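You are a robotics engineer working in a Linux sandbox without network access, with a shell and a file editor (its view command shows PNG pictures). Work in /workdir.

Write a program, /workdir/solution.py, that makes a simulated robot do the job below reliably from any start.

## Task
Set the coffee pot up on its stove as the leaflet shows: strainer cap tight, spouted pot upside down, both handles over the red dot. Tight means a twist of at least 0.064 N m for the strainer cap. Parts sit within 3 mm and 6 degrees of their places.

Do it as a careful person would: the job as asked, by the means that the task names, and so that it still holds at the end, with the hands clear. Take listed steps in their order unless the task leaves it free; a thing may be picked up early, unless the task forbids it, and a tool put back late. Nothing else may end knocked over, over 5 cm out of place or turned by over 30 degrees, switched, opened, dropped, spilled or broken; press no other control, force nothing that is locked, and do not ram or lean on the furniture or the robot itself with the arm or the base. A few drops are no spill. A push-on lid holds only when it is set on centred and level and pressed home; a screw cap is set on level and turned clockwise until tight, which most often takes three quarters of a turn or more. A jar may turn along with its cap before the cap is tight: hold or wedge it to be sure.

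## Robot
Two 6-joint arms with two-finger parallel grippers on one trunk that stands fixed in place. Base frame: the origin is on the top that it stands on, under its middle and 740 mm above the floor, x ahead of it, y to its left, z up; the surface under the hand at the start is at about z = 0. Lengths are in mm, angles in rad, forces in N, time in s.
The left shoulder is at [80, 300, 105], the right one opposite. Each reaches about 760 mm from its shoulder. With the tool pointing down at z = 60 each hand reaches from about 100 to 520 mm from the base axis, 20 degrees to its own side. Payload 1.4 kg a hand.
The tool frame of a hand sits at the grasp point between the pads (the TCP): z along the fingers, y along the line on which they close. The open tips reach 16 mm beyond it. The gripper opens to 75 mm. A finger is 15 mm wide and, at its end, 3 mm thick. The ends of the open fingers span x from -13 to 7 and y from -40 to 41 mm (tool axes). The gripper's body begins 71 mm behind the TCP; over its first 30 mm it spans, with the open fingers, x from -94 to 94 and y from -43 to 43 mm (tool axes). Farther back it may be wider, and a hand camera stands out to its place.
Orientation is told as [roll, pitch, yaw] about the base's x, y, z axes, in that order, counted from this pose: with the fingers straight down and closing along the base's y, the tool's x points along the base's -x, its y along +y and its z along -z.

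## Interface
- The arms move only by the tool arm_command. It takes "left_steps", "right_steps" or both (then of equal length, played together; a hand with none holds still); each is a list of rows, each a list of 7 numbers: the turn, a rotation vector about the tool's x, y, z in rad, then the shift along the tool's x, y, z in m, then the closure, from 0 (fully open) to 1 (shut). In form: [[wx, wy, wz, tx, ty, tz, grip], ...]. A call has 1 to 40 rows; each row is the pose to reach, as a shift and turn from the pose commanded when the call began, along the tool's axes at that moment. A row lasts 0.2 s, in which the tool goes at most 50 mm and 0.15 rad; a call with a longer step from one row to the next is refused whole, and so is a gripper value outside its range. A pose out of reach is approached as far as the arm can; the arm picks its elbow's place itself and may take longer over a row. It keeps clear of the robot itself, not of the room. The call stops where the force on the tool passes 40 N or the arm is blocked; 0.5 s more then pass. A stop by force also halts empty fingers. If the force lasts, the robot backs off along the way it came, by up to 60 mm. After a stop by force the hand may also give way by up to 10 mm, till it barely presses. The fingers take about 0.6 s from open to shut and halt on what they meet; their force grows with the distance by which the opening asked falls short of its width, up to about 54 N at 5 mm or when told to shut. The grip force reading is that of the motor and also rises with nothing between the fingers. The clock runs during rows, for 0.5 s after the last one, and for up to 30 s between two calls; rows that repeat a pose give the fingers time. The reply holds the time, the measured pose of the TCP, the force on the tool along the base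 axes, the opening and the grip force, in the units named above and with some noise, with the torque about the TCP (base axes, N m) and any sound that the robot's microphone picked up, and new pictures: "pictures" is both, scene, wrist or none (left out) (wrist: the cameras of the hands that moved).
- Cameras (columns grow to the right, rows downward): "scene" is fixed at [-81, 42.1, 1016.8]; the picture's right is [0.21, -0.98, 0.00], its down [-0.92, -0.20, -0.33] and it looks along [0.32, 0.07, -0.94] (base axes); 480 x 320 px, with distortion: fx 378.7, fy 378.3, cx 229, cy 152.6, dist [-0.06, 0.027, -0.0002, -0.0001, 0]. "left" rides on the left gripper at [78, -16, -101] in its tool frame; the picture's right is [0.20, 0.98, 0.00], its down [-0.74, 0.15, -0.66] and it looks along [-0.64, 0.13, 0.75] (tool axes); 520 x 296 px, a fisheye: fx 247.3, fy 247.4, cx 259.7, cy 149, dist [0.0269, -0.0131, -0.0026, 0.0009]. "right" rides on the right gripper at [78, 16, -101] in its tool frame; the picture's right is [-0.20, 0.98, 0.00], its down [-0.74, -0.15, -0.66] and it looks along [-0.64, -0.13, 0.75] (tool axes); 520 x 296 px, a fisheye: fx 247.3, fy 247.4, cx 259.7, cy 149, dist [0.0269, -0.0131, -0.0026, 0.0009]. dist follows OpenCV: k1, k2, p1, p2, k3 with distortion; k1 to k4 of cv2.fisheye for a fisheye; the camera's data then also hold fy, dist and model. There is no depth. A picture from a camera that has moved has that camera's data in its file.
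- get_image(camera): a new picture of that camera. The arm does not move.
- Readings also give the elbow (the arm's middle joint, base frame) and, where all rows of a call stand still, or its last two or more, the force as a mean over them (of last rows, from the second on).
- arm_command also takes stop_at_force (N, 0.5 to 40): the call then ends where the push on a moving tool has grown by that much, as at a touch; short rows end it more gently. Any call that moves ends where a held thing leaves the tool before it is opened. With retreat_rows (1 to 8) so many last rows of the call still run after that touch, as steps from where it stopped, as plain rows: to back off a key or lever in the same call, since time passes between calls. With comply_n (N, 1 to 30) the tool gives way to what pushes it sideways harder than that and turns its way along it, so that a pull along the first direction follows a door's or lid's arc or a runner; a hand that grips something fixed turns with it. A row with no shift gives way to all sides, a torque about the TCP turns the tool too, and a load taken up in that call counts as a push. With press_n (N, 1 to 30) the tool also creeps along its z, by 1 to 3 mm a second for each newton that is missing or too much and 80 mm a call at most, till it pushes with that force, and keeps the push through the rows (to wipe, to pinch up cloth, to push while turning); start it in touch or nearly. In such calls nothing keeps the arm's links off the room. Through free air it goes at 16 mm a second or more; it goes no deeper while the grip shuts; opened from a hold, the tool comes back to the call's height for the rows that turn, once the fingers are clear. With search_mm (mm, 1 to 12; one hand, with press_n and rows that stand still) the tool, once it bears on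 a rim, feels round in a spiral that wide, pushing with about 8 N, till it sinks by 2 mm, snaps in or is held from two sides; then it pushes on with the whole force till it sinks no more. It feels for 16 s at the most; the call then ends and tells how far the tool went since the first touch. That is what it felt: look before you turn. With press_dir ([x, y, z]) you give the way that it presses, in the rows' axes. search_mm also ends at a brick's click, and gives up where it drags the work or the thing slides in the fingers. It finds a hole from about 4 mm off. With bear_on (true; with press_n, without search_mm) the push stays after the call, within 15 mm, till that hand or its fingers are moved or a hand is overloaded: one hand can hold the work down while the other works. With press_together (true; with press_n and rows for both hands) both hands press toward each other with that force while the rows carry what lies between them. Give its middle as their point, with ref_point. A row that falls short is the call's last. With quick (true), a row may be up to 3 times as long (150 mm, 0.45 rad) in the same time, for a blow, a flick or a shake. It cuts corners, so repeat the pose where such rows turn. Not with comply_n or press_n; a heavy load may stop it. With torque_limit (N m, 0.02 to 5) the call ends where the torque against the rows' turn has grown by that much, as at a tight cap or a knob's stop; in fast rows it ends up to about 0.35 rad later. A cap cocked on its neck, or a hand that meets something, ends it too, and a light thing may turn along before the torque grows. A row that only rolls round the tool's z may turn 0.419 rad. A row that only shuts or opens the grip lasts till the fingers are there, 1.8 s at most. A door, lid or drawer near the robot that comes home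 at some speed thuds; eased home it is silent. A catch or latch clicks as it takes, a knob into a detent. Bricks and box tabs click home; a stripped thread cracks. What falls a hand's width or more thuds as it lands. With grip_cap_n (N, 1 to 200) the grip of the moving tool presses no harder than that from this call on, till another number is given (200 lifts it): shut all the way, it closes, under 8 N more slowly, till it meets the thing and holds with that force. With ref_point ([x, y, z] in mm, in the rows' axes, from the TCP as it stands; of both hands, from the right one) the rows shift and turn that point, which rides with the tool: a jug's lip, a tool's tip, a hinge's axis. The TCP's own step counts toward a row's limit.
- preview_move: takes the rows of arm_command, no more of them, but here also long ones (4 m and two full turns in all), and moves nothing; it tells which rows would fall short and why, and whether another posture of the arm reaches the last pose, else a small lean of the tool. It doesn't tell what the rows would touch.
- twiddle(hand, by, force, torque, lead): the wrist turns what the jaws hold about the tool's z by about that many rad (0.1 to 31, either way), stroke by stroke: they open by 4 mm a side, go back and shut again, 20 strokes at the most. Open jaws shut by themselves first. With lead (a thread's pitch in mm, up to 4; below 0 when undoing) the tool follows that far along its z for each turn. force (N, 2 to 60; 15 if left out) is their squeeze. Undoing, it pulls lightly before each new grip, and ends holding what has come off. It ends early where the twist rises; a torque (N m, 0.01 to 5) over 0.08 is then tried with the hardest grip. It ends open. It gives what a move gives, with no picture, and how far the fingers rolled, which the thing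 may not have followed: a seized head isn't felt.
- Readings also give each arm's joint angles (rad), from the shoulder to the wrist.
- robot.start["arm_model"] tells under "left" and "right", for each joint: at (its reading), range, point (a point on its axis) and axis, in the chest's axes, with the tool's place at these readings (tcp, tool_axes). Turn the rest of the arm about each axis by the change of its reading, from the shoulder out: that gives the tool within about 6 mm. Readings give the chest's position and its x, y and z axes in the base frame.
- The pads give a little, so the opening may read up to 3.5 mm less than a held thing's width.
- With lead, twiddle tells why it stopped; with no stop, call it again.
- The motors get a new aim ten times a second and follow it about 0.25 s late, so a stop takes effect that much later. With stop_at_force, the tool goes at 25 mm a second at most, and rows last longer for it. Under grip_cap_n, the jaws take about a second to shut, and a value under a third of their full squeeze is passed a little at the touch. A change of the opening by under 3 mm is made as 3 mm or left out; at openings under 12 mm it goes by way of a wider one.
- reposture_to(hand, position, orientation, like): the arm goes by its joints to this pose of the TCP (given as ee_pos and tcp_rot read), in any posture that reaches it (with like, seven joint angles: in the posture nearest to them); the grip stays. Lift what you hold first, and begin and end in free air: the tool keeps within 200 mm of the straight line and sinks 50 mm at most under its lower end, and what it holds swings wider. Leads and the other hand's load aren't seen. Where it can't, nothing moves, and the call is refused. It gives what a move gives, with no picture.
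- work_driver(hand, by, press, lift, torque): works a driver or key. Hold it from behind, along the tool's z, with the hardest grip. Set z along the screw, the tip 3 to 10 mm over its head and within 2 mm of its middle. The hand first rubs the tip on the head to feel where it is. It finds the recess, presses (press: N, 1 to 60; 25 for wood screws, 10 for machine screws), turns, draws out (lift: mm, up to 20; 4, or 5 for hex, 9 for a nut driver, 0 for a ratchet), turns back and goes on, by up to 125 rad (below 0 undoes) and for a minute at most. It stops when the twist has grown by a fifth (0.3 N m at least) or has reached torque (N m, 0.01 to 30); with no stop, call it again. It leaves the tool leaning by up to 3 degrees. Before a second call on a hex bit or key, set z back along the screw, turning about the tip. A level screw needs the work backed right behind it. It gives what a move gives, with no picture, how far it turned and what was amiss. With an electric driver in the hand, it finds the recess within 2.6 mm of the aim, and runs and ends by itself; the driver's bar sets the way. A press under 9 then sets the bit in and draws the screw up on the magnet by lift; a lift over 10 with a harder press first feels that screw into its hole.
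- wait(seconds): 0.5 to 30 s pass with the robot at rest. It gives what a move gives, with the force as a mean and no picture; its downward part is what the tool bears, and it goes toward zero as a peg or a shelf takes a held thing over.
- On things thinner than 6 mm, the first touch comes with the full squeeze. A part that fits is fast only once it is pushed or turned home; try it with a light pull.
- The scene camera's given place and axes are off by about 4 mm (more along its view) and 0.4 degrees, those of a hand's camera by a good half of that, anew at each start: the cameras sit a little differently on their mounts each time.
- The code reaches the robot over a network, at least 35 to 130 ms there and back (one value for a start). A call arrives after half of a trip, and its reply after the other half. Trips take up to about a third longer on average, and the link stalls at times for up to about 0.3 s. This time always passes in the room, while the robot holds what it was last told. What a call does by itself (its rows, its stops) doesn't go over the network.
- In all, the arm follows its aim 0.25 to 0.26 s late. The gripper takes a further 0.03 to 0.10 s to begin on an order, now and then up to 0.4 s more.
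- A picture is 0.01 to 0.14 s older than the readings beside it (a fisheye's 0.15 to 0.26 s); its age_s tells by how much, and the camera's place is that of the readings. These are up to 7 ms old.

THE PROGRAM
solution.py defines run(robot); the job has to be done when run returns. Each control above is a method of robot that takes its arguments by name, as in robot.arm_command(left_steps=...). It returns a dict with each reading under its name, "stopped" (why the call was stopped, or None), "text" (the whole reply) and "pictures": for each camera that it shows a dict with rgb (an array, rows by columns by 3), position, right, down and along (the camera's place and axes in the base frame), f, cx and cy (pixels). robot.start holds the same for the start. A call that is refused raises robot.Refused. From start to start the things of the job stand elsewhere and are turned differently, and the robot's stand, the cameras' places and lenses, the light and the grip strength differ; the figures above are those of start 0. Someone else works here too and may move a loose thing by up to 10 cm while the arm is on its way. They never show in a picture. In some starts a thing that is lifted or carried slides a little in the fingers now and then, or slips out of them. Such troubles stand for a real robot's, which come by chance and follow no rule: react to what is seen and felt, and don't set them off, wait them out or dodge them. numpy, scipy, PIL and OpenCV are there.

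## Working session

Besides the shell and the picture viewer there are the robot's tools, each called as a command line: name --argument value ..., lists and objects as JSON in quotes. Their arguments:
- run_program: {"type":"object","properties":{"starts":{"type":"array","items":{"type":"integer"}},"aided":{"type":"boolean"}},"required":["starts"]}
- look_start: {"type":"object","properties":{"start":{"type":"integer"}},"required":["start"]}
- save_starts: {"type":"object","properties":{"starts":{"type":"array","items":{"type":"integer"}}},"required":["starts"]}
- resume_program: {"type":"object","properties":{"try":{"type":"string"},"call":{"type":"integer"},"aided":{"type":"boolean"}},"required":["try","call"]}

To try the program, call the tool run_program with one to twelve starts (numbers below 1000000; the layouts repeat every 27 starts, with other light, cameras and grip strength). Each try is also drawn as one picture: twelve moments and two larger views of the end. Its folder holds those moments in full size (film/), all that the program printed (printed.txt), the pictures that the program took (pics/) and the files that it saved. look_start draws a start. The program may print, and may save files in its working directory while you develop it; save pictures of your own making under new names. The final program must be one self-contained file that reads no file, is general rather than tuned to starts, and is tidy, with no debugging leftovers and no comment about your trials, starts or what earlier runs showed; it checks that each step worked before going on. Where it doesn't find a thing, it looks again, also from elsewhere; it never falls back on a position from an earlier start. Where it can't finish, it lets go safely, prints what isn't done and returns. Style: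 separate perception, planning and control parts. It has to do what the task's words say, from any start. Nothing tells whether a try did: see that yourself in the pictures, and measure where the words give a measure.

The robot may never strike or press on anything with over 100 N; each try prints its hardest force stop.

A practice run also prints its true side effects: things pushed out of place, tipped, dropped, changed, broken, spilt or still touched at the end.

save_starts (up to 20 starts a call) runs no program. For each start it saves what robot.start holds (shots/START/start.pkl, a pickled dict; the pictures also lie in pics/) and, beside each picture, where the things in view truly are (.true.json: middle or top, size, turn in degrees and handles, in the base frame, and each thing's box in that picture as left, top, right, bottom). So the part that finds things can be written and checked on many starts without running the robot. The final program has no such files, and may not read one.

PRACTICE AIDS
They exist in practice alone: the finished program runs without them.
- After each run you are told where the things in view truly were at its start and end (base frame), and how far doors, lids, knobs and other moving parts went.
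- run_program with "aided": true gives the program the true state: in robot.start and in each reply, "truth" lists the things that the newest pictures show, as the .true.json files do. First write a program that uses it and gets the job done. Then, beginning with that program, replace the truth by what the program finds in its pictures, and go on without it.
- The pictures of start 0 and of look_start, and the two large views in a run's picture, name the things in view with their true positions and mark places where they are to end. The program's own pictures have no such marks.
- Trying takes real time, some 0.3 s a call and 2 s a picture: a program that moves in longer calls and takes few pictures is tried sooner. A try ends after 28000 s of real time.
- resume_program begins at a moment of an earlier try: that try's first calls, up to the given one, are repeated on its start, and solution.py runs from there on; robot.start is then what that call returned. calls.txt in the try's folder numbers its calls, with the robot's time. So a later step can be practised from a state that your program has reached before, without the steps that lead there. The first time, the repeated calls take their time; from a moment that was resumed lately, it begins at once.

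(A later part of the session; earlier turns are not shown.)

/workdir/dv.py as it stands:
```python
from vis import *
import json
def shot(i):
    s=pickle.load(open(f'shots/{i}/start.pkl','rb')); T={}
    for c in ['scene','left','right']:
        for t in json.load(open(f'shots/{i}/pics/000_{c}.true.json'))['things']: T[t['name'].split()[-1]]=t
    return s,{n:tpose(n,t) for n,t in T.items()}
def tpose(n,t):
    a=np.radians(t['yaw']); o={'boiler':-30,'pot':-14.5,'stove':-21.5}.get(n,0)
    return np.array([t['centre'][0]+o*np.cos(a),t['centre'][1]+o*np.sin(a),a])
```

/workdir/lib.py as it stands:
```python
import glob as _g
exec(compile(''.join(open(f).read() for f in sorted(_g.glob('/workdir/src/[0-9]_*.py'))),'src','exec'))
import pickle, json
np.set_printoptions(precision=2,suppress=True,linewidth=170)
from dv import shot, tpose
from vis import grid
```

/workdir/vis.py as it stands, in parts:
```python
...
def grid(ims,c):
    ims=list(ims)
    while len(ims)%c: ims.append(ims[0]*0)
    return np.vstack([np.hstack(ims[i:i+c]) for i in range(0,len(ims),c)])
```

run_program --starts '[39,40,41]'

```text
start 39: the program ran to its end; ended at 1162 s after 416 calls; force stops 0; side effects: none; picture: runs/037_start39/film.png
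truly, at the start (base frame, mm): spirit stove middle [163.0, 63.0, 34.0], turned 154.0 degrees; brass burner middle [337.0, -97.0, 12.0], turned -64.0 degrees; water boiler middle [368.0, 142.0, 30.0], turned -55.0 degrees; coffee basket middle [178.0, 202.0, 34.0], turned -18.0 degrees; spouted pot middle [206.0, -178.0, 30.0], turned 90.0 degrees; strainer cap middle [325.0, 323.0, 6.0], turned 2.0 degrees; leaflet middle [609.0, 115.0, 133.0], turned -87.0 degrees
truly, at the end (base frame, mm): spirit stove middle [163.0, 63.0, 34.0], turned 154.0 degrees; brass burner middle [181.0, 54.0, 28.0], turned -91.0 degrees; water boiler middle [237.0, 42.0, 33.0], turned 120.0 degrees; spouted pot middle [305.0, 62.0, 25.0], turned 120.0 degrees
Setback: the basket is not where it was
Setback: could not find the basket, cap, pot
Setback: could not find the basket, cap, pot
Setback: could not find the basket, cap, pot
Setback: could not find the basket, cap, pot
Setback: could not find the basket, cap, pot
Setback: could not find the basket
Setback: could not find the basket
Setback: could not find the basket
Not done: the basket in the boiler; the cap on the basket; the pot on top; the pot's handle over the dot

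start 40: the program ran to its end; ended at 703 s after 243 calls; force stops 0; side effects: none; picture: runs/037_start40/film.png
truly, at the start (base frame, mm): spirit stove middle [311.0, 189.0, 34.0], turned 75.0 degrees; brass burner middle [379.0, 50.0, 12.0], turned -51.0 degrees; water boiler middle [129.0, 467.0, 30.0], turned 166.0 degrees; coffee basket middle [277.0, 350.0, 34.0], turned 89.0 degrees; spouted pot middle [283.0, -92.0, 30.0], turned 47.0 degrees; strainer cap middle [7.0, 172.0, 6.0], turned -43.0 degrees; leaflet middle [573.0, 175.0, 133.0], turned -88.0 degrees
truly, at the end (base frame, mm): spirit stove middle [311.0, 189.0, 34.0], turned 75.0 degrees; brass burner middle [305.0, 168.0, 28.0], turned -156.0 degrees; water boiler middle [310.0, 197.0, 86.0], turned 78.0 degrees; coffee basket middle [304.0, 168.0, 100.0], turned 64.0 degrees; spouted pot middle [283.0, -92.0, 30.0], turned 47.0 degrees; strainer cap middle [7.0, 172.0, 6.0], turned -43.0 degrees; leaflet middle [573.0, 175.0, 133.0], turned -88.0 degrees
Setback: the cap is not where it was
Setback: the cap has been moved
Setback: the cap has been moved
Setback: the cap is not where it was
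Setback: could not find the cap
Setback: could not find the cap
Setback: could not find the cap
Setback: could not find the cap
Setback: could not find the cap
Setback: could not find the cap
Setback: could not find the cap
Setback: could not find the cap
Not done: the cap on the basket; the cap tight; the boiler's handle over the dot; the pot on top; the pot's handle over the dot

start 41: the program ran to its end; ended at 591 s after 236 calls; force stops 0; side effects: none; picture: runs/037_start41/film.png
truly, at the start (base frame, mm): spirit stove middle [372.0, -117.0, 34.0], turned -41.0 degrees; brass burner middle [-1.0, -168.0, 12.0], turned -23.0 degrees; water boiler middle [433.0, -540.0, 30.0], turned -83.0 degrees; coffee basket middle [515.0, -369.0, 34.0], turned 145.0 degrees; spouted pot middle [203.0, -362.0, 30.0], turned -87.0 degrees; strainer cap middle [428.0, -334.0, 6.0], turned -31.0 degrees; leaflet middle [-40.0, -495.0, 133.0], turned 134.0 degrees
truly, at the end (base frame, mm): spirit stove middle [372.0, -117.0, 34.0], turned -41.0 degrees; brass burner middle [356.0, -103.0, 28.0], turned -29.0 degrees; water boiler middle [377.0, -123.0, 86.0], turned -41.0 degrees; coffee basket middle [355.0, -103.0, 100.0], turned 138.0 degrees; spouted pot middle [366.0, -112.0, 149.0], turned -41.0 degrees; leaflet middle [-40.0, -495.0, 133.0], turned 134.0 degrees
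Setback: a pose is out of the left arm's reach
```

View /workdir/runs/037_start39/film.png

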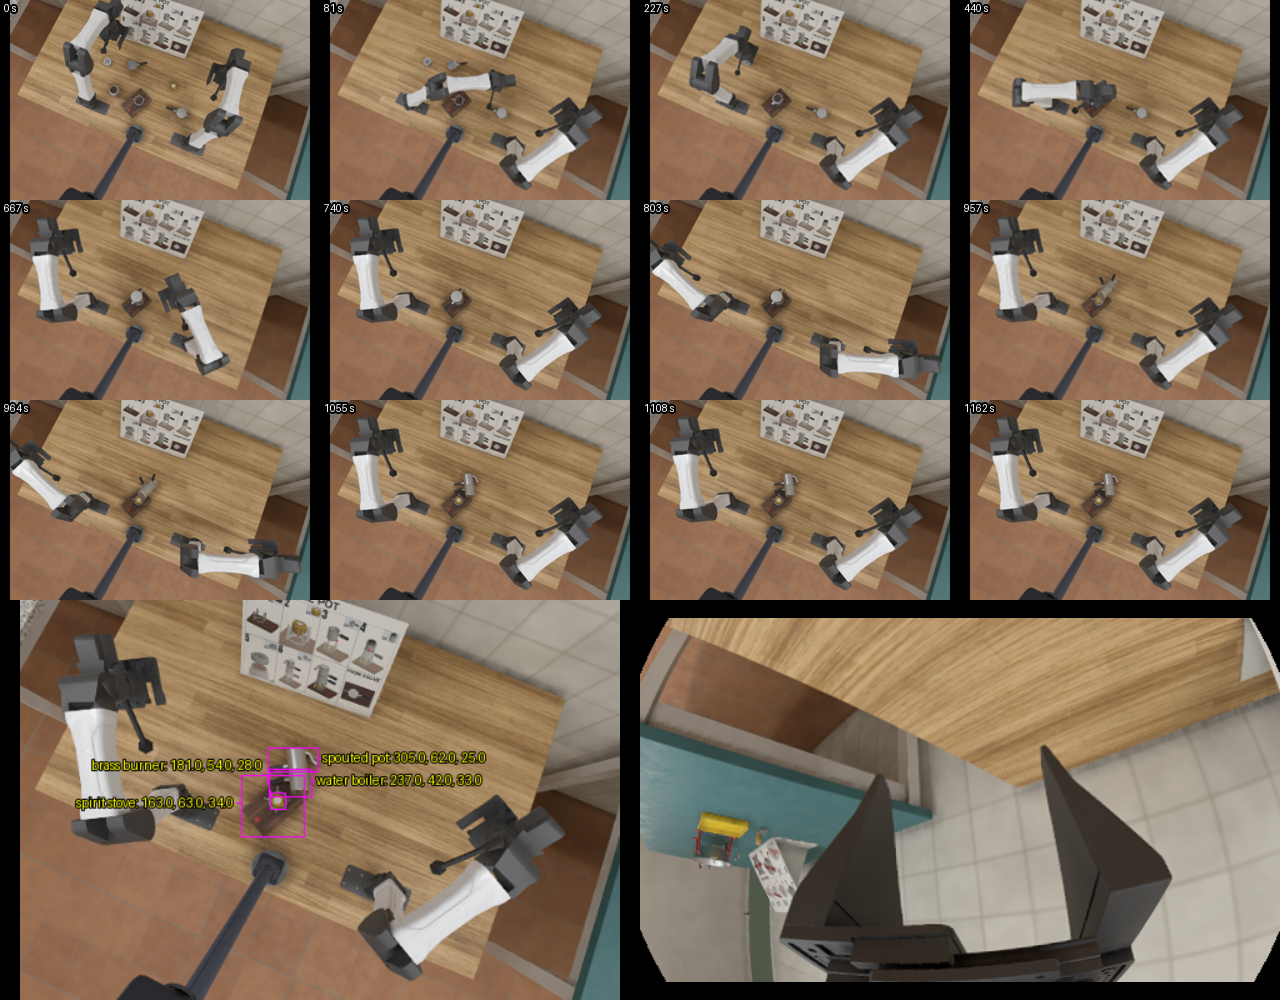

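```bash
cd /workdir && ls runs/037_start39 runs/037_start39/film && ls runs/037_start39/pics | wc -l && head -c 1500 runs/037_start39/calls.txt
```

```text
runs/037_start39:
calls.txt
film
film.png
pics
printed.txt
solution.py

runs/037_start39/film:
00_0s.png
01_81s.png
02_227s.png
03_440s.png
04_667s.png
05_740s.png
06_803s.png
07_957s.png
08_964s.png
09_1055s.png
10_1108s.png
11_1162s.png
508
1 1.6 s reposture_to
2 4.5 s arm_command
3 5.5 s reposture_to
4 8.3 s arm_command
5 8.5 s get_image
6 13.1 s arm_command
7 14.8 s arm_command
8 18.6 s arm_command
9 24.4 s arm_command
10 29.6 s arm_command
11 32.6 s arm_command
12 35.5 s arm_command
13 39.2 s arm_command
14 43.9 s arm_command
15 47.7 s arm_command
16 53.5 s arm_command
17 56.9 s arm_command
18 59.7 s arm_command
19 64.7 s arm_command
20 69.8 s arm_command
21 72.2 s arm_command
22 75.2 s arm_command
23 76.9 s arm_command
24 78.6 s arm_command
25 80.6 s arm_command
26 83.5 s arm_command
27 88.7 s arm_command
28 90.8 s arm_command
29 92.8 s arm_command
30 94.8 s arm_command
31 97.0 s arm_command
32 99.0 s arm_command
33 101.3 s arm_command
34 103.5 s arm_command
35 105.8 s arm_command
36 108.2 s arm_command
37 110.3 s arm_command
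38 111.9 s arm_command
39 115.6 s arm_command
40 121.2 s arm_command
41 123.4 s arm_command
42 127.0 s arm_command
43 128.7 s arm_command
44 130.3 s arm_command
45 131.8 s arm_command
46 133.7 s arm_command
47 136.6 s arm_command
48 142.0 s arm_command
49 147.3 s arm_command
50 150.1 s arm_command
51 152.1 s arm_command
52 153.8 s arm_command
53 155.3 s arm_command
54 157.4 s arm_command
55 159.5 s arm_command
56 161.4 s arm_command
57 162.9 s arm_command
58 166.2 s arm_command
59 170.4 s arm_command
60 172.8 s arm_command
61 175.7 s arm_command
62 177.2 s arm_command
63 178.9 s arm_command
64 180.8 s arm_command
65 183.6 s arm_command
66 190.3 s arm_command
67 192.4 s arm_command
68 19
```

View /workdir/runs/037_start40/film.png

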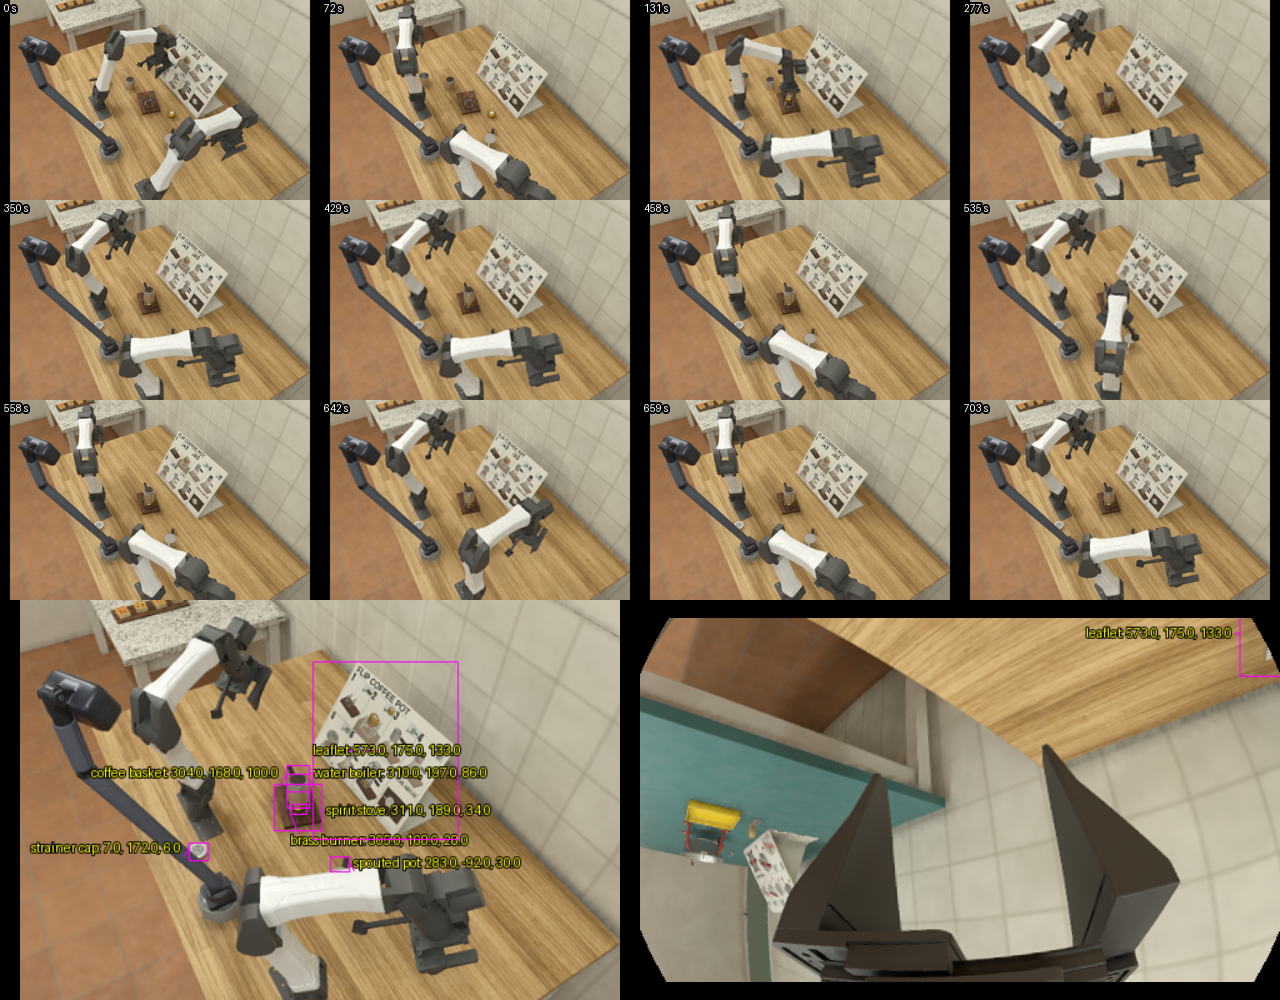

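```bash
cd /workdir && ls runs/037_start39/pics | grep png | tr '\n' ' ' | cut -c1-6000 | fold -w 220 | tail -18; cat lg.py
```

```text
000_left.png 000_right.png 000_scene.png 006_scene.png 007_left.png 008_left.png 010_left.png 011_left.png 013_left.png 015_left.png 016_left.png 019_right.png 021_right.png 022_right.png 024_right.png 025_right.png 028_
left.png 030_left.png 031_left.png 033_left.png 035_left.png 037_left.png 038_left.png 040_left.png 041_left.png 042_left.png 044_left.png 045_left.png 046_left.png 048_left.png 049_left.png 050_left.png 054_left.png 056
_left.png 057_left.png 059_left.png 060_left.png 061_left.png 064_left.png 065_left.png 068_left.png 069_left.png 071_left.png 072_left.png 073_left.png 074_left.png 075_left.png 079_left.png 080_left.png 082_left.png 08
3_left.png 084_left.png 086_left.png 088_left.png 089_left.png 090_left.png 092_left.png 093_left.png 094_left.png 095_left.png 096_left.png 097_left.png 099_left.png 100_left.png 103_left.png 105_left.png 106_left.png 1
07_left.png 110_left.png 111_left.png 112_left.png 113_left.png 115_left.png 116_left.png 117_left.png 120_left.png 121_left.png 123_left.png 141_left.png 142_left.png 144_left.png 145_left.png 163_left.png 181_left.png 
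182_left.png 183_left.png 201_left.png 211_left.png 224_left.png 225_left.png 226_left.png 227_left.png 228_left.png 229_left.png 230_left.png 232_left.png 233_left.png 235_left.png 236_left.png 237_left.png 238_left.png
 239_left.png 240_left.png 241_left.png 242_left.png 244_left.png 247_left.png 248_left.png 249_left.png 250_left.png 252_left.png 253_left.png 254_left.png 255_left.png 257_left.png 258_left.png 259_left.png 260_left.pn
g 261_left.png 262_left.png 263_left.png 264_left.png 265_left.png 266_left.png 269_left.png 270_left.png 273_right.png 274_right.png 275_right.png 276_right.png 278_scene.png 279_left.png 280_left.png 282_right.png 283_
right.png 284_scene.png 288_scene.png 289_scene.png 292_left.png 293_left.png 294_left.png 295_left.png 296_left.png 298_right.png 300_right.png 301_right.png 302_right.png 303_right.png 305_scene.png 306_scene.png 309_s
cene.png 310_scene.png 313_left.png 314_left.png 315_left.png 316_left.png 317_left.png 319_right.png 320_right.png 322_right.png 323_right.png 325_scene.png 326_scene.png 329_scene.png 330_scene.png 333_left.png 334_lef
t.png 335_left.png 336_left.png 337_left.png 339_right.png 340_right.png 341_right.png 343_right.png 345_scene.png 346_scene.png 349_scene.png 350_scene.png 353_left.png 354_left.png 355_left.png 356_left.png 357_left.pn
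g 359_right.png 361_left.png 362_left.png 365_right.png 367_right.png 368_right.png 369_right.png 370_right.png 372_scene.png 373_left.png 374_left.png 376_right.png 377_right.png 378_scene.png 382_scene.png 383_scene.pn
g 386_left.png 387_left.png 388_left.png 389_left.png 390_left.png 392_right.png 393_right.png 394_right.png 395_right.png 398_scene.png 399_scene.png 402_scene.png 403_scene.png 406_left.png 407_left.png 408_left.png 40
9_left.png 410_left.png 412_right.png 414_left.png 415_left.png 417_right.png 419_right.png 421_left.png 422_left.png 424_right.png 425_right.png 426_right.png 427_right.png 429_scene.png 430_scene.png 433_scene.png 434_
scene.png 437_left.png 438_left.png 439_left.png 440_left.png 441_left.png 443_right.png 444_right.png 445_right.png 446_right.png 448_scene.png 449_scene.png 452_scene.png 453_scene.png 456_left.png 457_left.png 458_lef
t.png 459_left.png 460_left.png 462_right.png 463_right.png 464_right.png 465_right.png 
from lib import *
import glob,sys
def folder(run):
    a=str(run).split('_'); return glob.glob('/workdir/runs/%03d_start%s'%(int(a[0]),a[1] if len(a)>1 else '*'))[0]
def load(run):
    d=folder(run); L=pickle.load(open(d+'/log.pkl','rb'))
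    for e in L:
        for c,p in e.get('pics',{}).items(): p['rgb']=cv2.imdecode(np.frombuffer(p['rgb'],np.uint8),1)
    return L
def calls(L): return {e['n']:e for e in L if 'reply' in e}
def looks(L): return {e['n']:e for e in L if e['call']=='look'}
def truth(e):
    out={}
    for t in e['reply'].get('truth') or []:
        n=t['name'].split()[-1]; out[n]=np.r_[tpose(n,t)[:2],t['foot_top_z'],t['yaw'],t['tilt']]
    return out
def rebuild(L,n,which='after'):
    k=looks(L)[n]; w=World(); w.__dict__.update({a:(dict(b) if isinstance(b,dict) else b.copy()) for a,b in k['before'].items()})
    if which=='after': w.__dict__.update({a:dict(b) for a,b in k['after'].items()})
    e=Eyes(w); e.opening=dict(k['opening']); e.leaflet=k['leaflet']; h=k['hand']
    return w,e,h,e.prepare(h,calls(L)[n]['pics'][h])
def draw(L,n,scale=1,over=True):
    c=calls(L)[n]; im=cv2.resize(list(c['pics'].values())[0]['rgb'][...,::-1],None,fx=scale,fy=scale,interpolation=cv2.INTER_CUBIC).copy()
    if n in looks(L) and over:
        w,e,h,p=rebuild(L,n)
        for name in w.things():
            g=w.relative(name,(h,'camera'))[0]; o=e.outline_of(name,p,g)
            for u in p.pixels(carry(g,o.points)): cv2.circle(im,tuple(int(x) for x in ((u+.5)*scale-.5)*8),8 if scale>1 else 5,(0,255,0),-1,cv2.LINE_AA,3)
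    cv2.putText(im,str(n),(40,20),0,.6,(255,0,255),2); return im
def state(run,n):
    """world, eyes, stack at a checkpoint"""
    L=pickle.load(open(folder(run)+'/log.pkl','rb')); e=[e for e in L if e['call']=='checkpoint' and e['n']==n][-1]
    w=World(); w.__dict__.update(e['state']['world']); ey=Eyes(w); ey.__dict__.update(e['state']['eyes']); ey.fixtures=[Solid(*f) for f in e['fixtures']]
    ey.fixtures[:len(MAST)+len(ARM_STANDS)]=MAST+ARM_STANDS
    st=Stack(w); st.__dict__.update(e['state']['stack']); return w,ey,st,e['more']
if __name__=='__main__':
    L=load(sys.argv[1]); ns=[int(x) for x in sys.argv[2].split(',')]; sc=float(sys.argv[3]) if len(sys.argv)>3 else 1
    for n in ns: print(n,{k:v.round(0).tolist() for k,v in truth(calls(L)[n]).items() if k!='leaflet'} if len(sys.argv)>4 else '')
    cv2.imwrite('v/a.png',grid([draw(L,n,sc) for n in ns],3 if sc<=1 else 2))
```

```bash
cd /workdir && cat > pv.py <<'E'
import sys,glob,cv2,numpy as np
from vis import grid
run=sys.argv[1].split('_'); d='runs/%03d_start%s/pics/'%(int(run[0]),run[1]); a,b=int(sys.argv[2]),int(sys.argv[3])
fs=[f for f in sorted(glob.glob(d+'*.png')) if a<=int(f.split('/')[-1].split('_')[0])<=b and (len(sys.argv)>4 or 'scene' not in f)][:15]
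ims=[]
for f in fs:
    im=cv2.resize(cv2.imread(f),(520,296)); cv2.putText(im,f.split('/')[-1][:-4],(40,20),0,.6,(255,0,255),2); ims.append(im)
cv2.imwrite('v/a.png',grid(ims,3))
E
python3 pv.py 37_39 252 270
```

```text
(no output)
```

View /workdir/v/a.png

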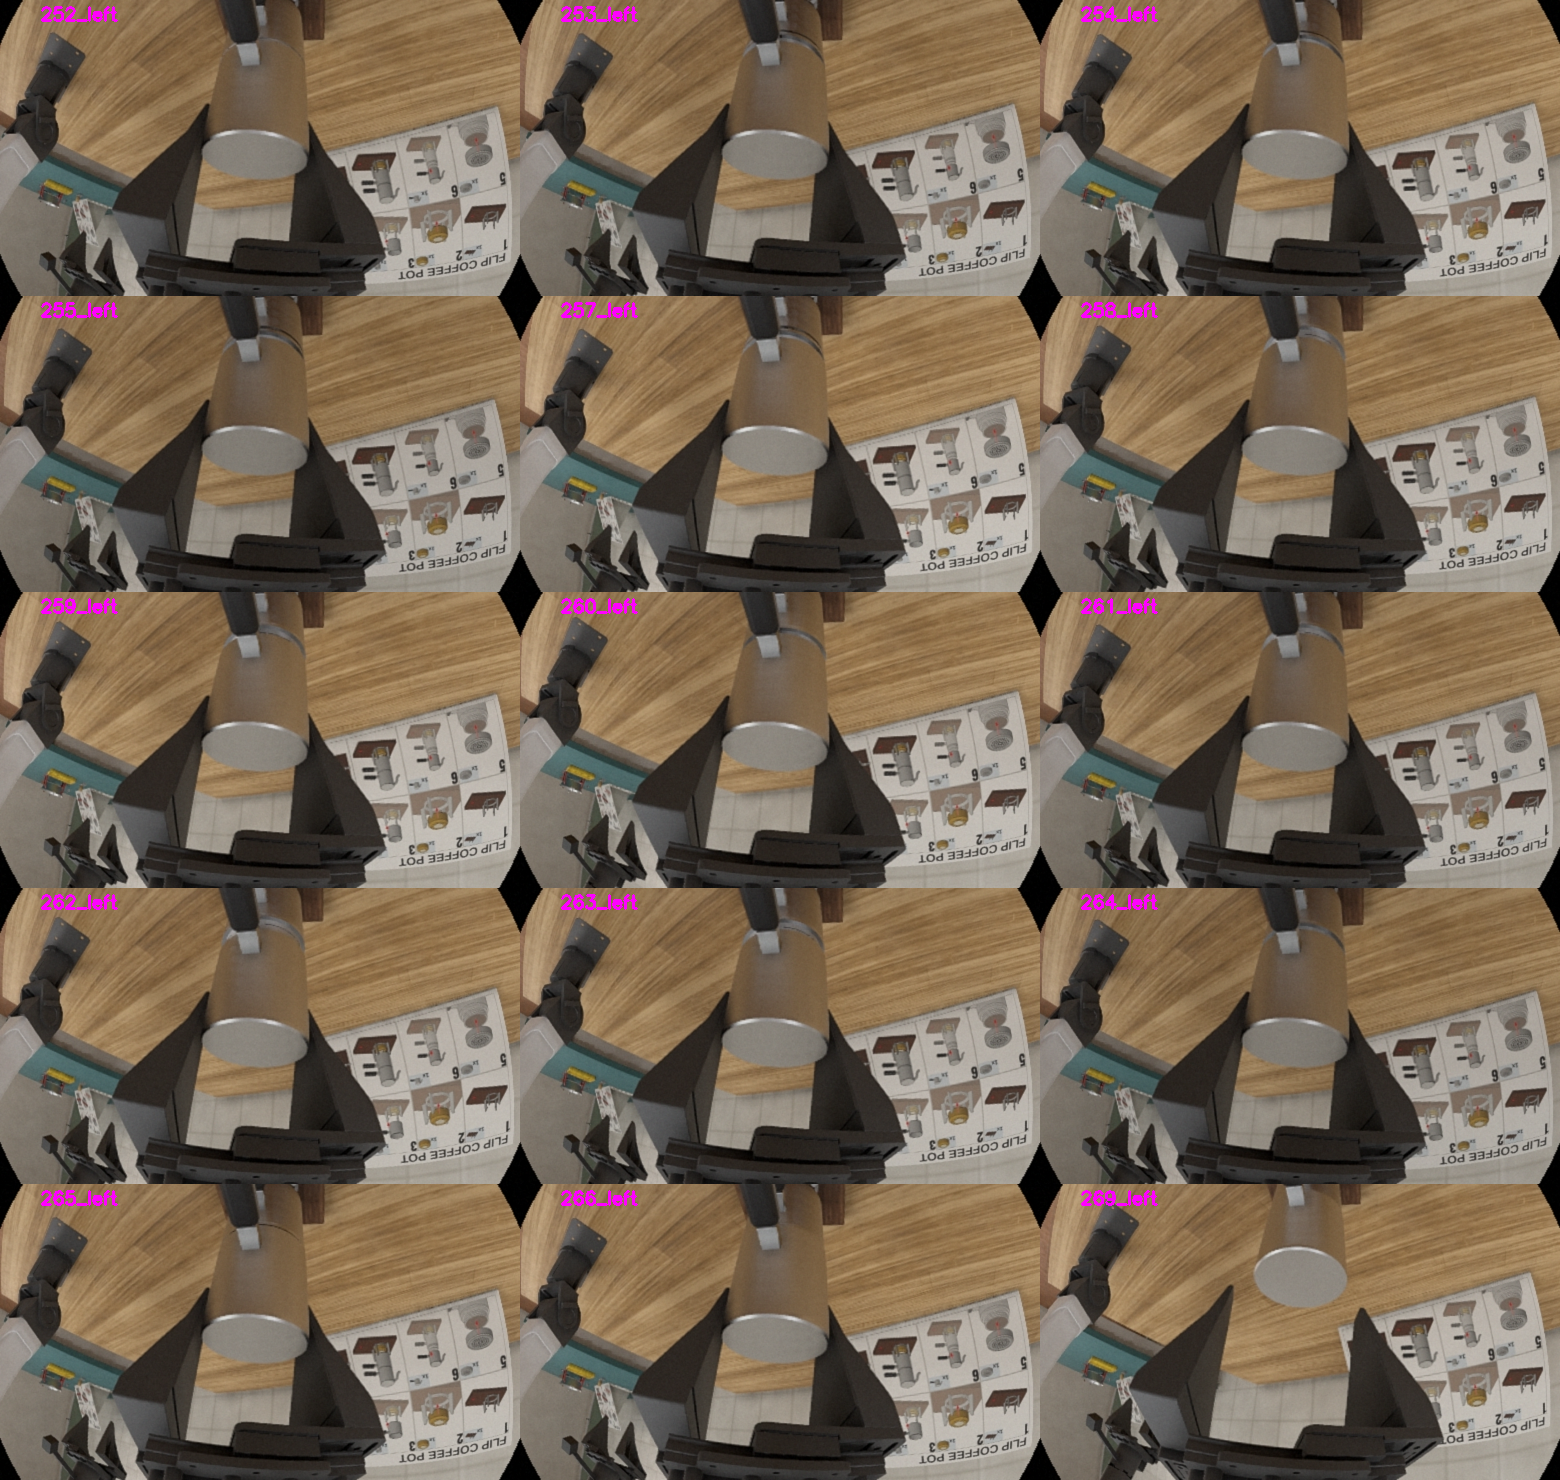

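```bash
cd /workdir && python3 pv.py 37_39 269 300 && sed -n 238,275p runs/037_start39/calls.txt | tr '\n' ';'
```

```text
238 616.3 s arm_command;239 619.9 s arm_command;240 620.2 s get_image;241 623.4 s arm_command;242 627.8 s arm_command;243 632.1 s arm_command;244 632.2 s get_image;245 632.7 s get_image;246 635.9 s arm_command;247 640.2 s arm_command;248 644.5 s arm_command;249 648.1 s arm_command;250 651.1 s arm_command;251 655.2 s arm_command;252 658.8 s arm_command;253 663.0 s arm_command;254 667.0 s arm_command;255 670.0 s arm_command;256 674.0 s arm_command;257 677.6 s arm_command;258 679.4 s arm_command;259 683.1 s arm_command;260 683.2 s get_image;261 683.8 s get_image;262 687.0 s arm_command;263 689.9 s arm_command;264 690.1 s get_image;265 690.5 s get_image;266 693.7 s arm_command;267 698.0 s arm_command;268 702.3 s arm_command;269 706.1 s arm_command;270 709.1 s arm_command;271 713.1 s arm_command;272 716.8 s arm_command;273 720.8 s arm_command;274 724.8 s arm_command;275 727.8 s arm_command;
```

View /workdir/v/a.png

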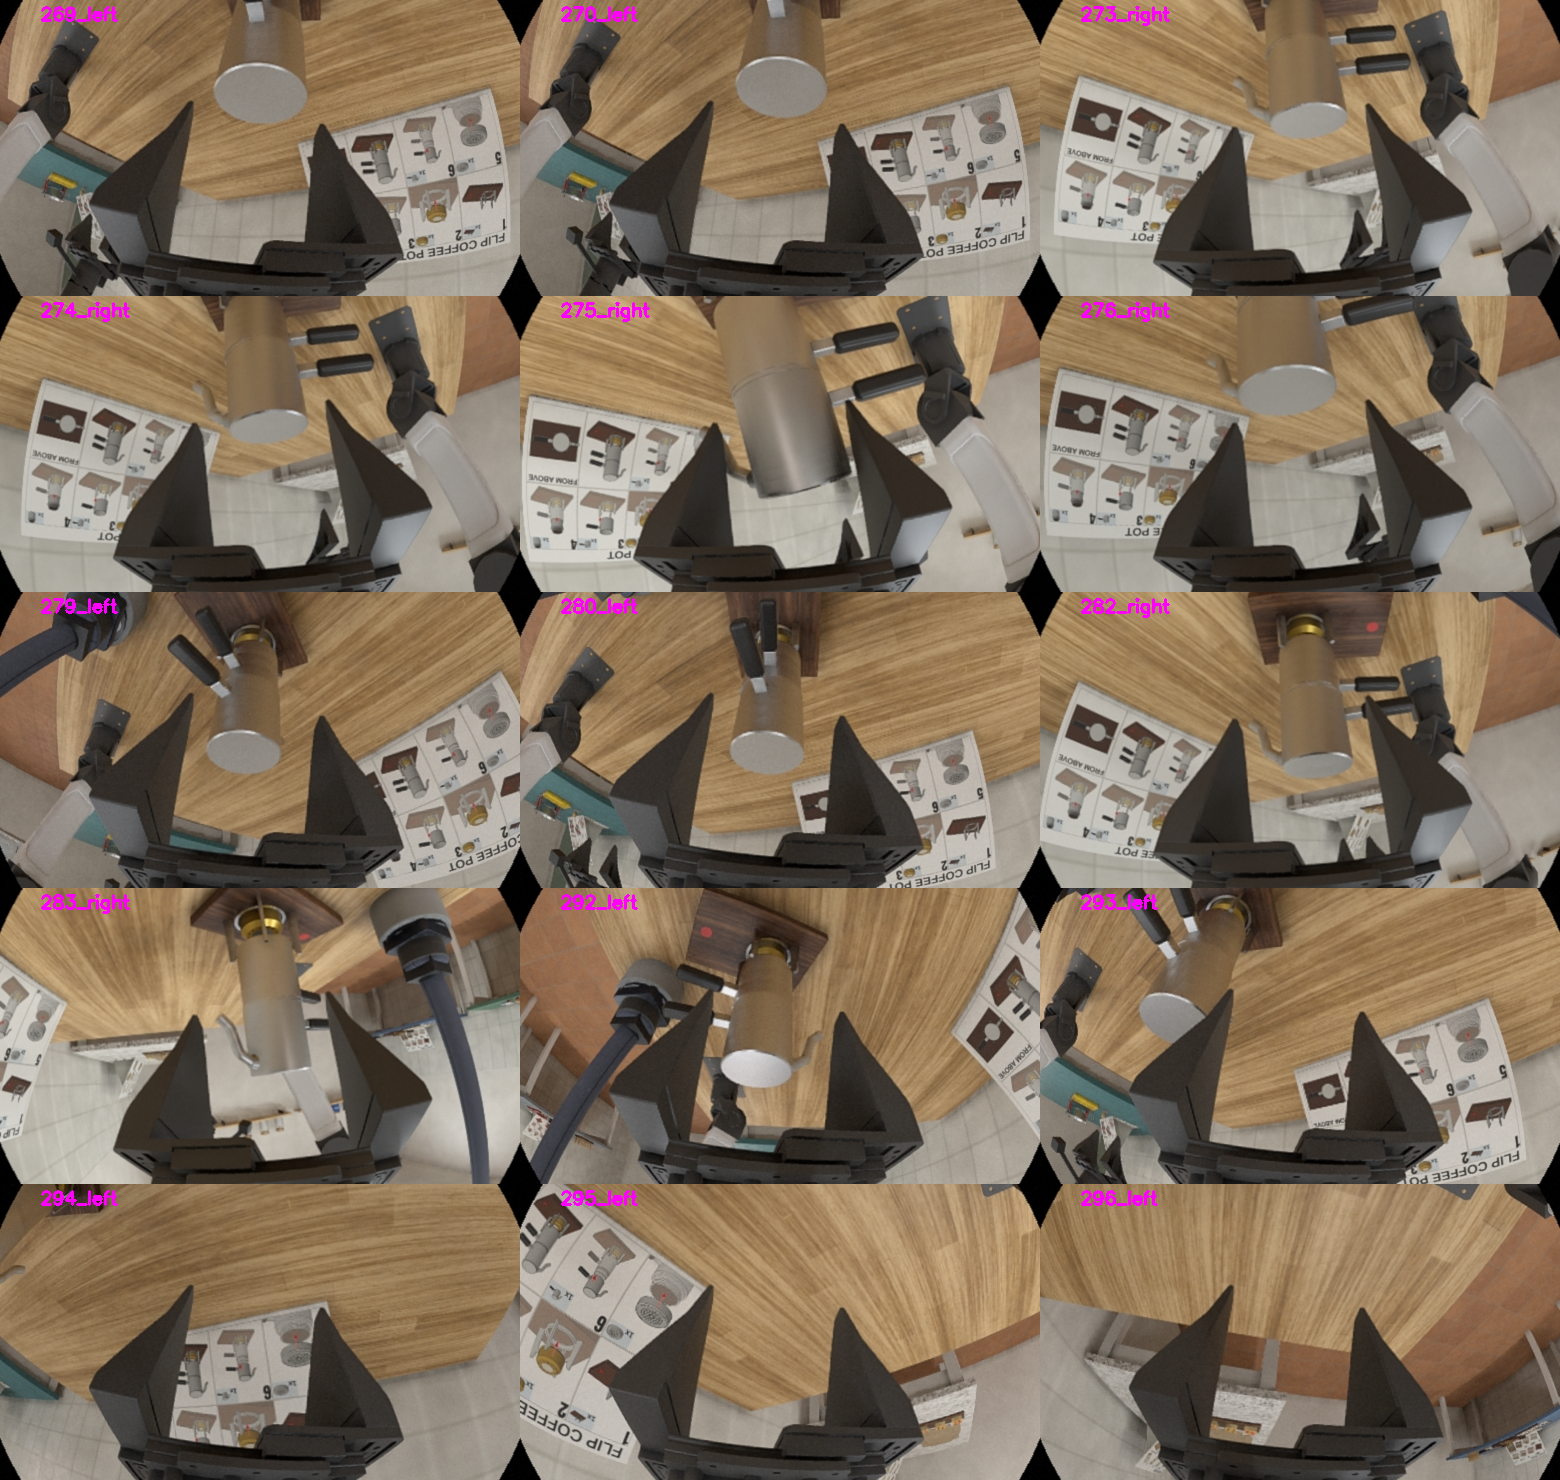

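```bash
cd /workdir && ls runs/037_start40/pics | grep png | tr '\n' ' ' | sed 's/.png//g; s/_left/l/g; s/_right/r/g; s/_scene/s/g' | cut -c1-900; python3 pv.py 37_40 108 150
```

```text
000l 000r 000s 006s 007l 008l 010l 011l 013l 014l 017r 019r 020r 022r 023r 027l 028s 032s 034r 036s 038l 040l 041l 043l 044l 046l 047l 050l 051l 052l 054l 055l 056l 057l 059l 060l 061l 062l 066l 067l 069l 070l 072l 074l 075l 077l 078l 079l 080l 084l 085l 086l 088l 090l 091l 092l 094l 095l 096l 097l 098l 099l 101l 102l 103l 106l 108l 110s 111r 112r 114l 116l 117l 118l 119l 122s 123r 124r 126l 128l 129s 132s 133s 135l 136l 137l 138l 141r 142r 143r 144r 146r 148s 149s 152s 153s 155l 156l 157l 158l 161r 162r 163r 164r 165r 168s 169s 172s 173s 175l 176l 177l 178l 181r 182r 183r 184r 185r 187s 188s 191s 192s 194l 195l 196l 197l 199r 201r 202r 203r 204r 206s 207s 210s 211s 213l 214l 215l 216l 218r 220r 221r 222r 223r 225s 226s 229s 230s 232l 233l 234l 235l 237r 238r 240r 241r 242r 244s 245s 248s 249s 251l 252l 253l 254l 256r 257r 258r 260r 261r 263s 264s 267s 268s 270l 271l 272l 273l 275r 276r 
```

View /workdir/v/a.png

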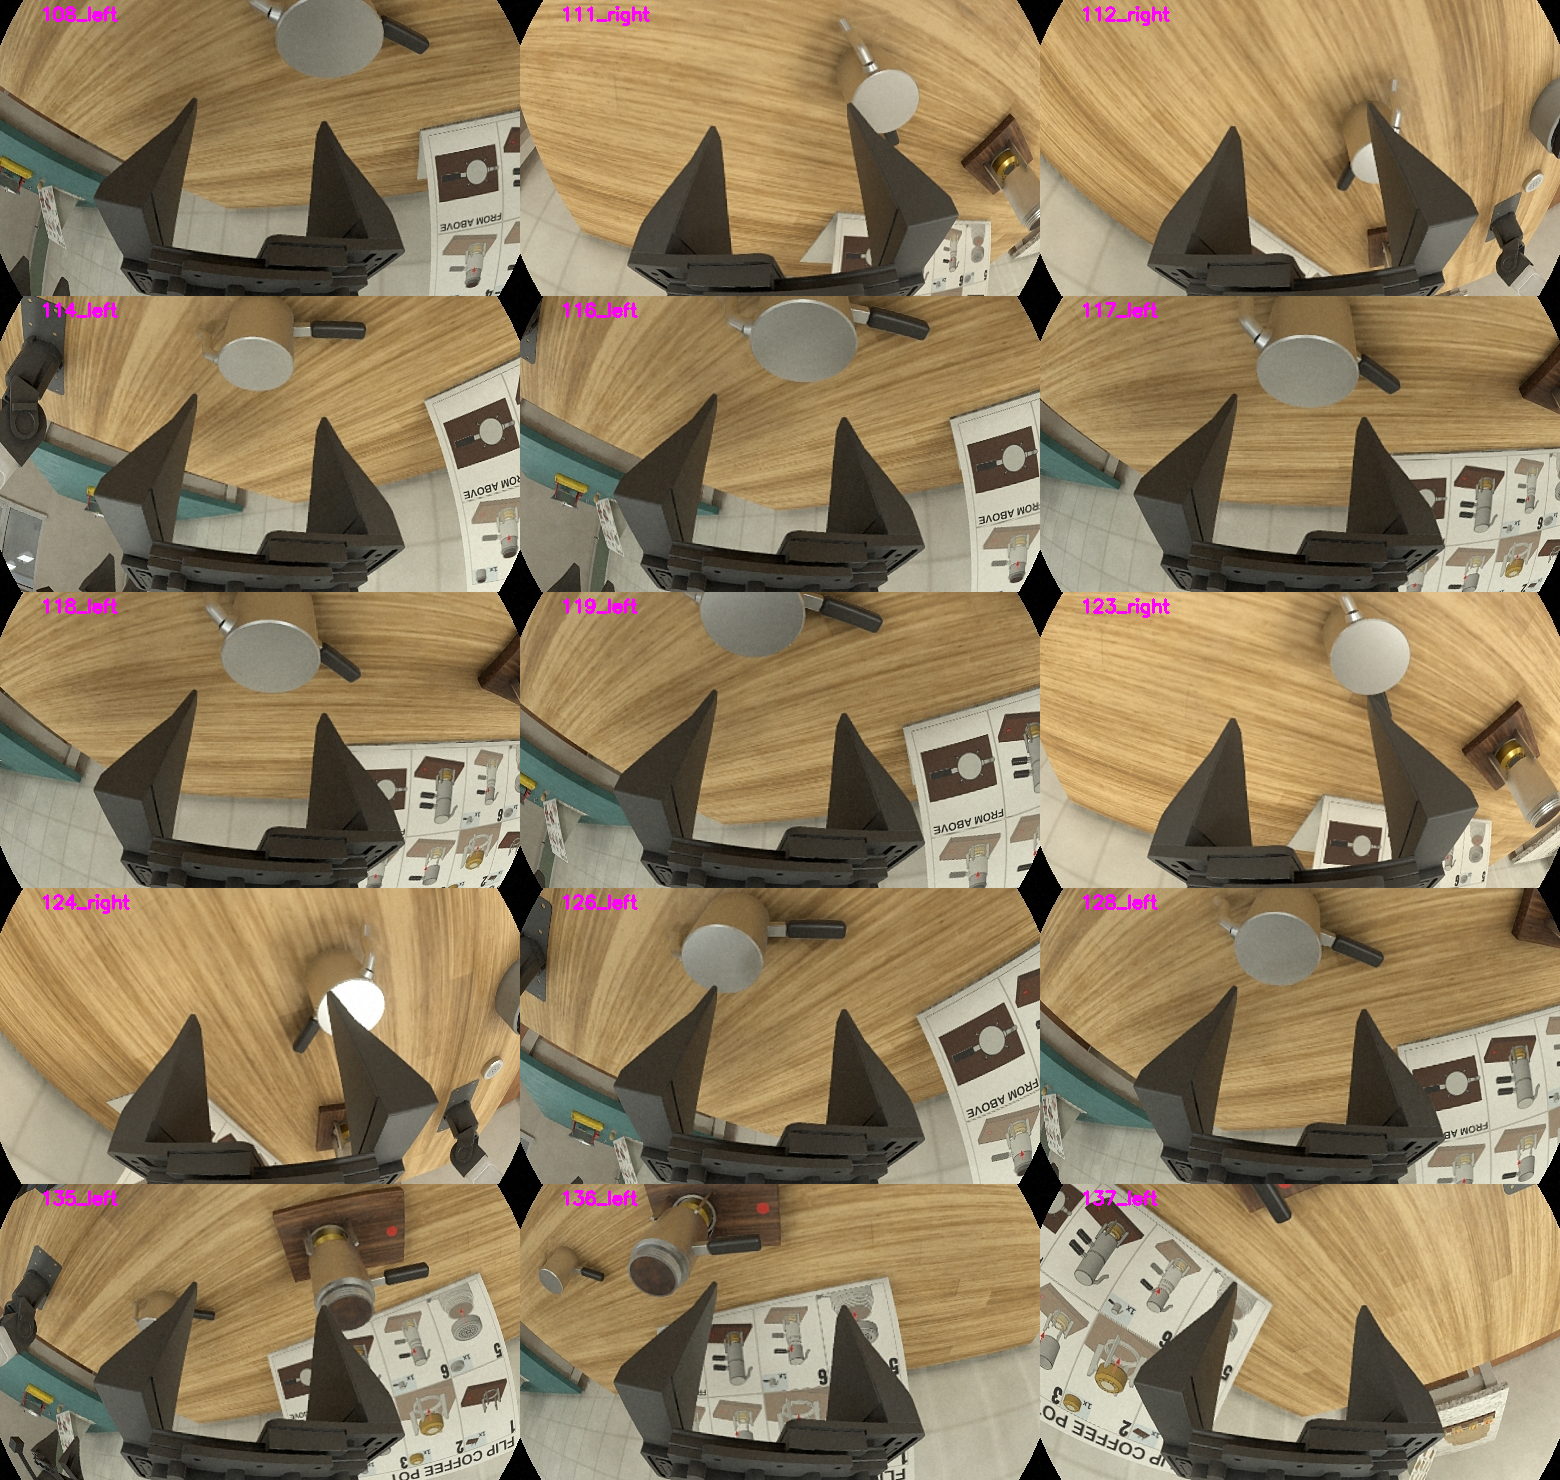

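```bash
cd /workdir && cat lib.py; cat t_det.py; cat dry.sh; cat t_dry.py | head -70; cat sm.py; cat runs/037_start40/pics/129_scene.json | head -c 600
```

```text
import glob as _g
exec(compile(''.join(open(f).read() for f in sorted(_g.glob('/workdir/src/[0-9]_*.py'))),'src','exec'))
import pickle, json
np.set_printoptions(precision=2,suppress=True,linewidth=170)
from dv import shot, tpose
from vis import grid
from lib import *
import time,sys
s,T=shot(0)
for h in HANDS:
    q=np.array(s[h+'_joint angles'])[MOVING_JOINTS]; t=tool_pose(h,q); print(t[:3,3]-s[h+'_ee_pos'],np.abs(joints_for(h,t)-q).max(),to_twist(inverse(t@CAMERA_IN_TOOL[h])@Picture(s['pictures'][h]).pose)*[1,1,1,1e3,1e3,1e3])
AREA=(-150,-850,800,850); ims=[]; t0=time.time()
for i in range(int(sys.argv[1]),int(sys.argv[2])):
    s,T=shot(i); p=Picture(s['pictures']['scene'])
    for h in HANDS: p.mask_balls(arm_balls(h,np.array(s[h+'_joint angles'])[MOVING_JOINTS],finger_balls(75)))
    p.mask_solids(MAST+ARM_STANDS); M=p.materials(); out='%2d'%i
    f=find(p,M,LEAFLET_PATCHES,(-500,-1000,1000,1000),12,90,0.2)[0]
    out+=' leaf %.2f'%f.score+(' %3.0f %3.0f'%(hypot(f.x-T['leaflet'][0],f.y-T['leaflet'][1]),np.degrees(wrap(f.yaw-T['leaflet'][2]))) if 'leaflet' in T else ' (%d %d %d)'%(f.x,f.y,np.degrees(f.yaw)))
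    p.mask_solids([x.placed(upright(f.x,f.y,0,f.yaw)) for x in LEAFLET_SOLIDS]); M=p.materials()
    im=(s['pictures']['scene']['rgb'][...,::-1]*(0.55+0.45*p.usable[...,None])).astype(np.uint8).copy()
    for n,th in THINGS.items():
        fs=find(p,M,th.patches,AREA,4,48 if th.has_yaw else 1,count=4)
        def lab(f):
            for k in THINGS:
                if hypot(f.x-T[k][0],f.y-T[k][1])<(25 if k==n else 45): return k
            return '?'
        tr=[f.score for f in fs if lab(f)==n]; fa=[f for f in fs if lab(f)=='?']; ot=[f for f in fs if lab(f) not in (n,'?')]
        out+=' | %s %4s ?%5.2f o%5.2f'%(n[:3],'%.2f'%tr[0] if tr else '-',fa[0].score if fa else -1,ot[0].score if ot else -1)
    print(out); ims.append(im)
print(time.time()-t0)
cv2.imwrite('v/a.png',grid(ims[8:17],3))
export OMP_NUM_THREADS=1; a=("$@"); n=$(( (${#a[@]}+1)/2 ))
(python3 t_dry.py ${a[@]:0:$n} > v/d1.txt 2>&1 &  python3 t_dry.py ${a[@]:$n} > v/d2.txt 2>&1; wait); cat v/d1.txt v/d2.txt | grep -v '^ *$' | cut -c1-230
exec(open("lib.py").read())
import time,sys,os
def checkpoint(h,label,**k):
    if 'transfer' in k: t=k['transfer']; OUT.append('%s:%s%.2f/%.0f'%(label[:3],t.hand[0],to_polar('left',t.hold)[4],t.merit))
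class R:
    Refused=KeyError
def follow(s,tools,speed,is_free=True,look=False):
    q=s.waypoints(tools); s.world.joints[s.hand]=q[-1]
def set_opening(s,o,rows=3,**k):
    n=s.world.held_by(s.hand) or ('cap' if o==PARTS['cap'].width-10 else None)
    s.eyes.opening[s.hand]=max(o,PARTS[n].width-1) if n else o; s.closure=1-o/75
def press(s,tools,push):
    s.world.joints[s.hand]=s.waypoints(tools)[-1]; return .22 if JOB.screwing.turned+.1>THREAD_ANGLE else .05
Arm.follow,Arm.set_opening,Arm.press_along,Arm.relax=follow,set_opening,press,lambda s:None
def look(s,hand,*w):
    s.world.covariance*=0.01; return set(w)
Crew.look=look
Eyes.unevenness=lambda s,p,n:1.*(n=='boiler')
v0=Crew.view
def view(s,h,n,*a):
    r=v0(s,h,n,*a)
    if r is None: OUT.append('(noview %s %s)'%(h[0],n[:3]))
    return r
Crew.view=view
ps0=plan_stroke
def plan_stroke(e,p,k):
    s=ps0(e,p,k); OUT.append('[screw %s l%.2f %d]'%(s.hand[0],s.lean,s.span*5.73+1)); return s
r0=Space.route
def why(s,tool):
    q=s.joints(tool,-1); b=arm_balls(s.hand,q,s.fingers,tool); d=s.solids.distances(b[2:,:3])-s.berths-b[2:,3]; i,j=np.unravel_index(d.argmin(),d.shape)
    return '%s c%.0f (solid %d/%d at %s ball %d: %.0f)'%(to_polar(s.hand,tool)[:5].round(2),s.clearance(tool),i,len(d),s.solids.frames[i,:3,3].round(),j+2,d.min())
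def route(s,a,b,m=ROUTE_MARGIN):
    try:
        t0=time.time(); r=r0(s,a,b,m)
        if time.time()-t0>.7: OUT.append('{%.1fs}'%(time.time()-t0))
        return r
    except Trouble:
        pickle.dump((s,a,b),open('v/route%d.pkl'%i,'wb'))
        t='\n    route %s m%d %s -> %s\n'%(s.hand,m,why(s,a),why(s,b))
        if t not in OUT: OUT.append(t)
        raise
Space.route=route
def print2(*a):
    t='\n    !!'+' '.join(map(str,a))[:70]+'\n'
    if t not in OUT: OUT.append(t)
P=print; print=print2
for i in map(int,sys.argv[1:]):
    s,T=shot(i%100); OUT=[]
    for k in (27,54):
        if os.path.exists(f'shots/{i%100+k}'): T={**shot(i%100+k)[1],**T}
    r=R(); r.start=s; JOB=job=Job(r); t0=time.time()
    if i>=100:
        rnd=np.random.default_rng(i)
        for h in HANDS:
            w=job.world; w.value[h,'offset']=rnd.normal(size=6)*[.015,.015,.015,.03,.03,.03]; a=pose(FOOT[h]+(300,0,90),DOWN)
            w.value[h,'base']=pose(a[:3,3]-w.tool_at(h,joints_for(h,a))[:3,3]+rnd.normal(size=3)*2)@w.value[h,'base']
    pic=job.eyes.prepare('scene',s['pictures']['scene'])
    job.eyes.find_leaflet(pic); job.eyes.map_table(pic)
    for n in THINGS: job.world.put(n,None,upright(*T[n][:2],0,T[n][2]),on_table(1,.01))
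    job.survey.scan_scene=lambda *a:None
    job.run()
    P('%2d st(%3d,%4d) %.0fs'%(i,*T['stove'][:2],time.time()-t0),{k:v.round(1).tolist() for k,v in T.items()} if os.environ.get('V') else '',' '.join(OUT),flush=True)
# summary of runs: python3 sm.py first [last]
import sys,glob,re,os
a=int(sys.argv[1]); b=int(sys.argv[2]) if len(sys.argv)>2 else 9999
for d in sorted(glob.glob('/workdir/runs/*_start*'),key=lambda d:int(d.split('/')[-1].split('_')[0])):
    n=int(d.split('/')[-1].split('_')[0])
    if not a<=n<=b: continue
    t=open(d+('/log.txt' if os.path.exists(d+'/log.txt') else '/printed.txt')).read().splitlines()
    print('==',d.split('/')[-1],'layout',int(d.split('start')[-1])%27,t[-1] if t else '')
    last=None;k=0
    for l in t:
        if re.search('TROUBLE|STOP/SOUND|REFUSED|Traceback|Error|Not done|may not|FINAL',l):
            key=re.sub(r'#\d+','',l)
            if key!=last and (k<10 or 'FINAL' in l): print('   ',l[:190]); k+=1
            last=key
    print('    ',' '.join(l.replace('checkpoint ','').replace(' held','').replace(' lean ',':').replace(' merit ','/') for l in t if ' held ' in l and 'checkpoint' in l))
{"position": [-135.0, -664.9, 1129.4], "right": [0.8763, -0.4818, 0.0], "down": [-0.3588, -0.6526, -0.6674], "along": [0.3215, 0.5848, -0.7447], "f": 418.2, "cx": 229.0, "cy": 152.6, "fy": 417.7, "dist": [-0.06, 0.027, -0.0002, -0.0001, 0], "model": "radial", "age_s": 0.087}
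```

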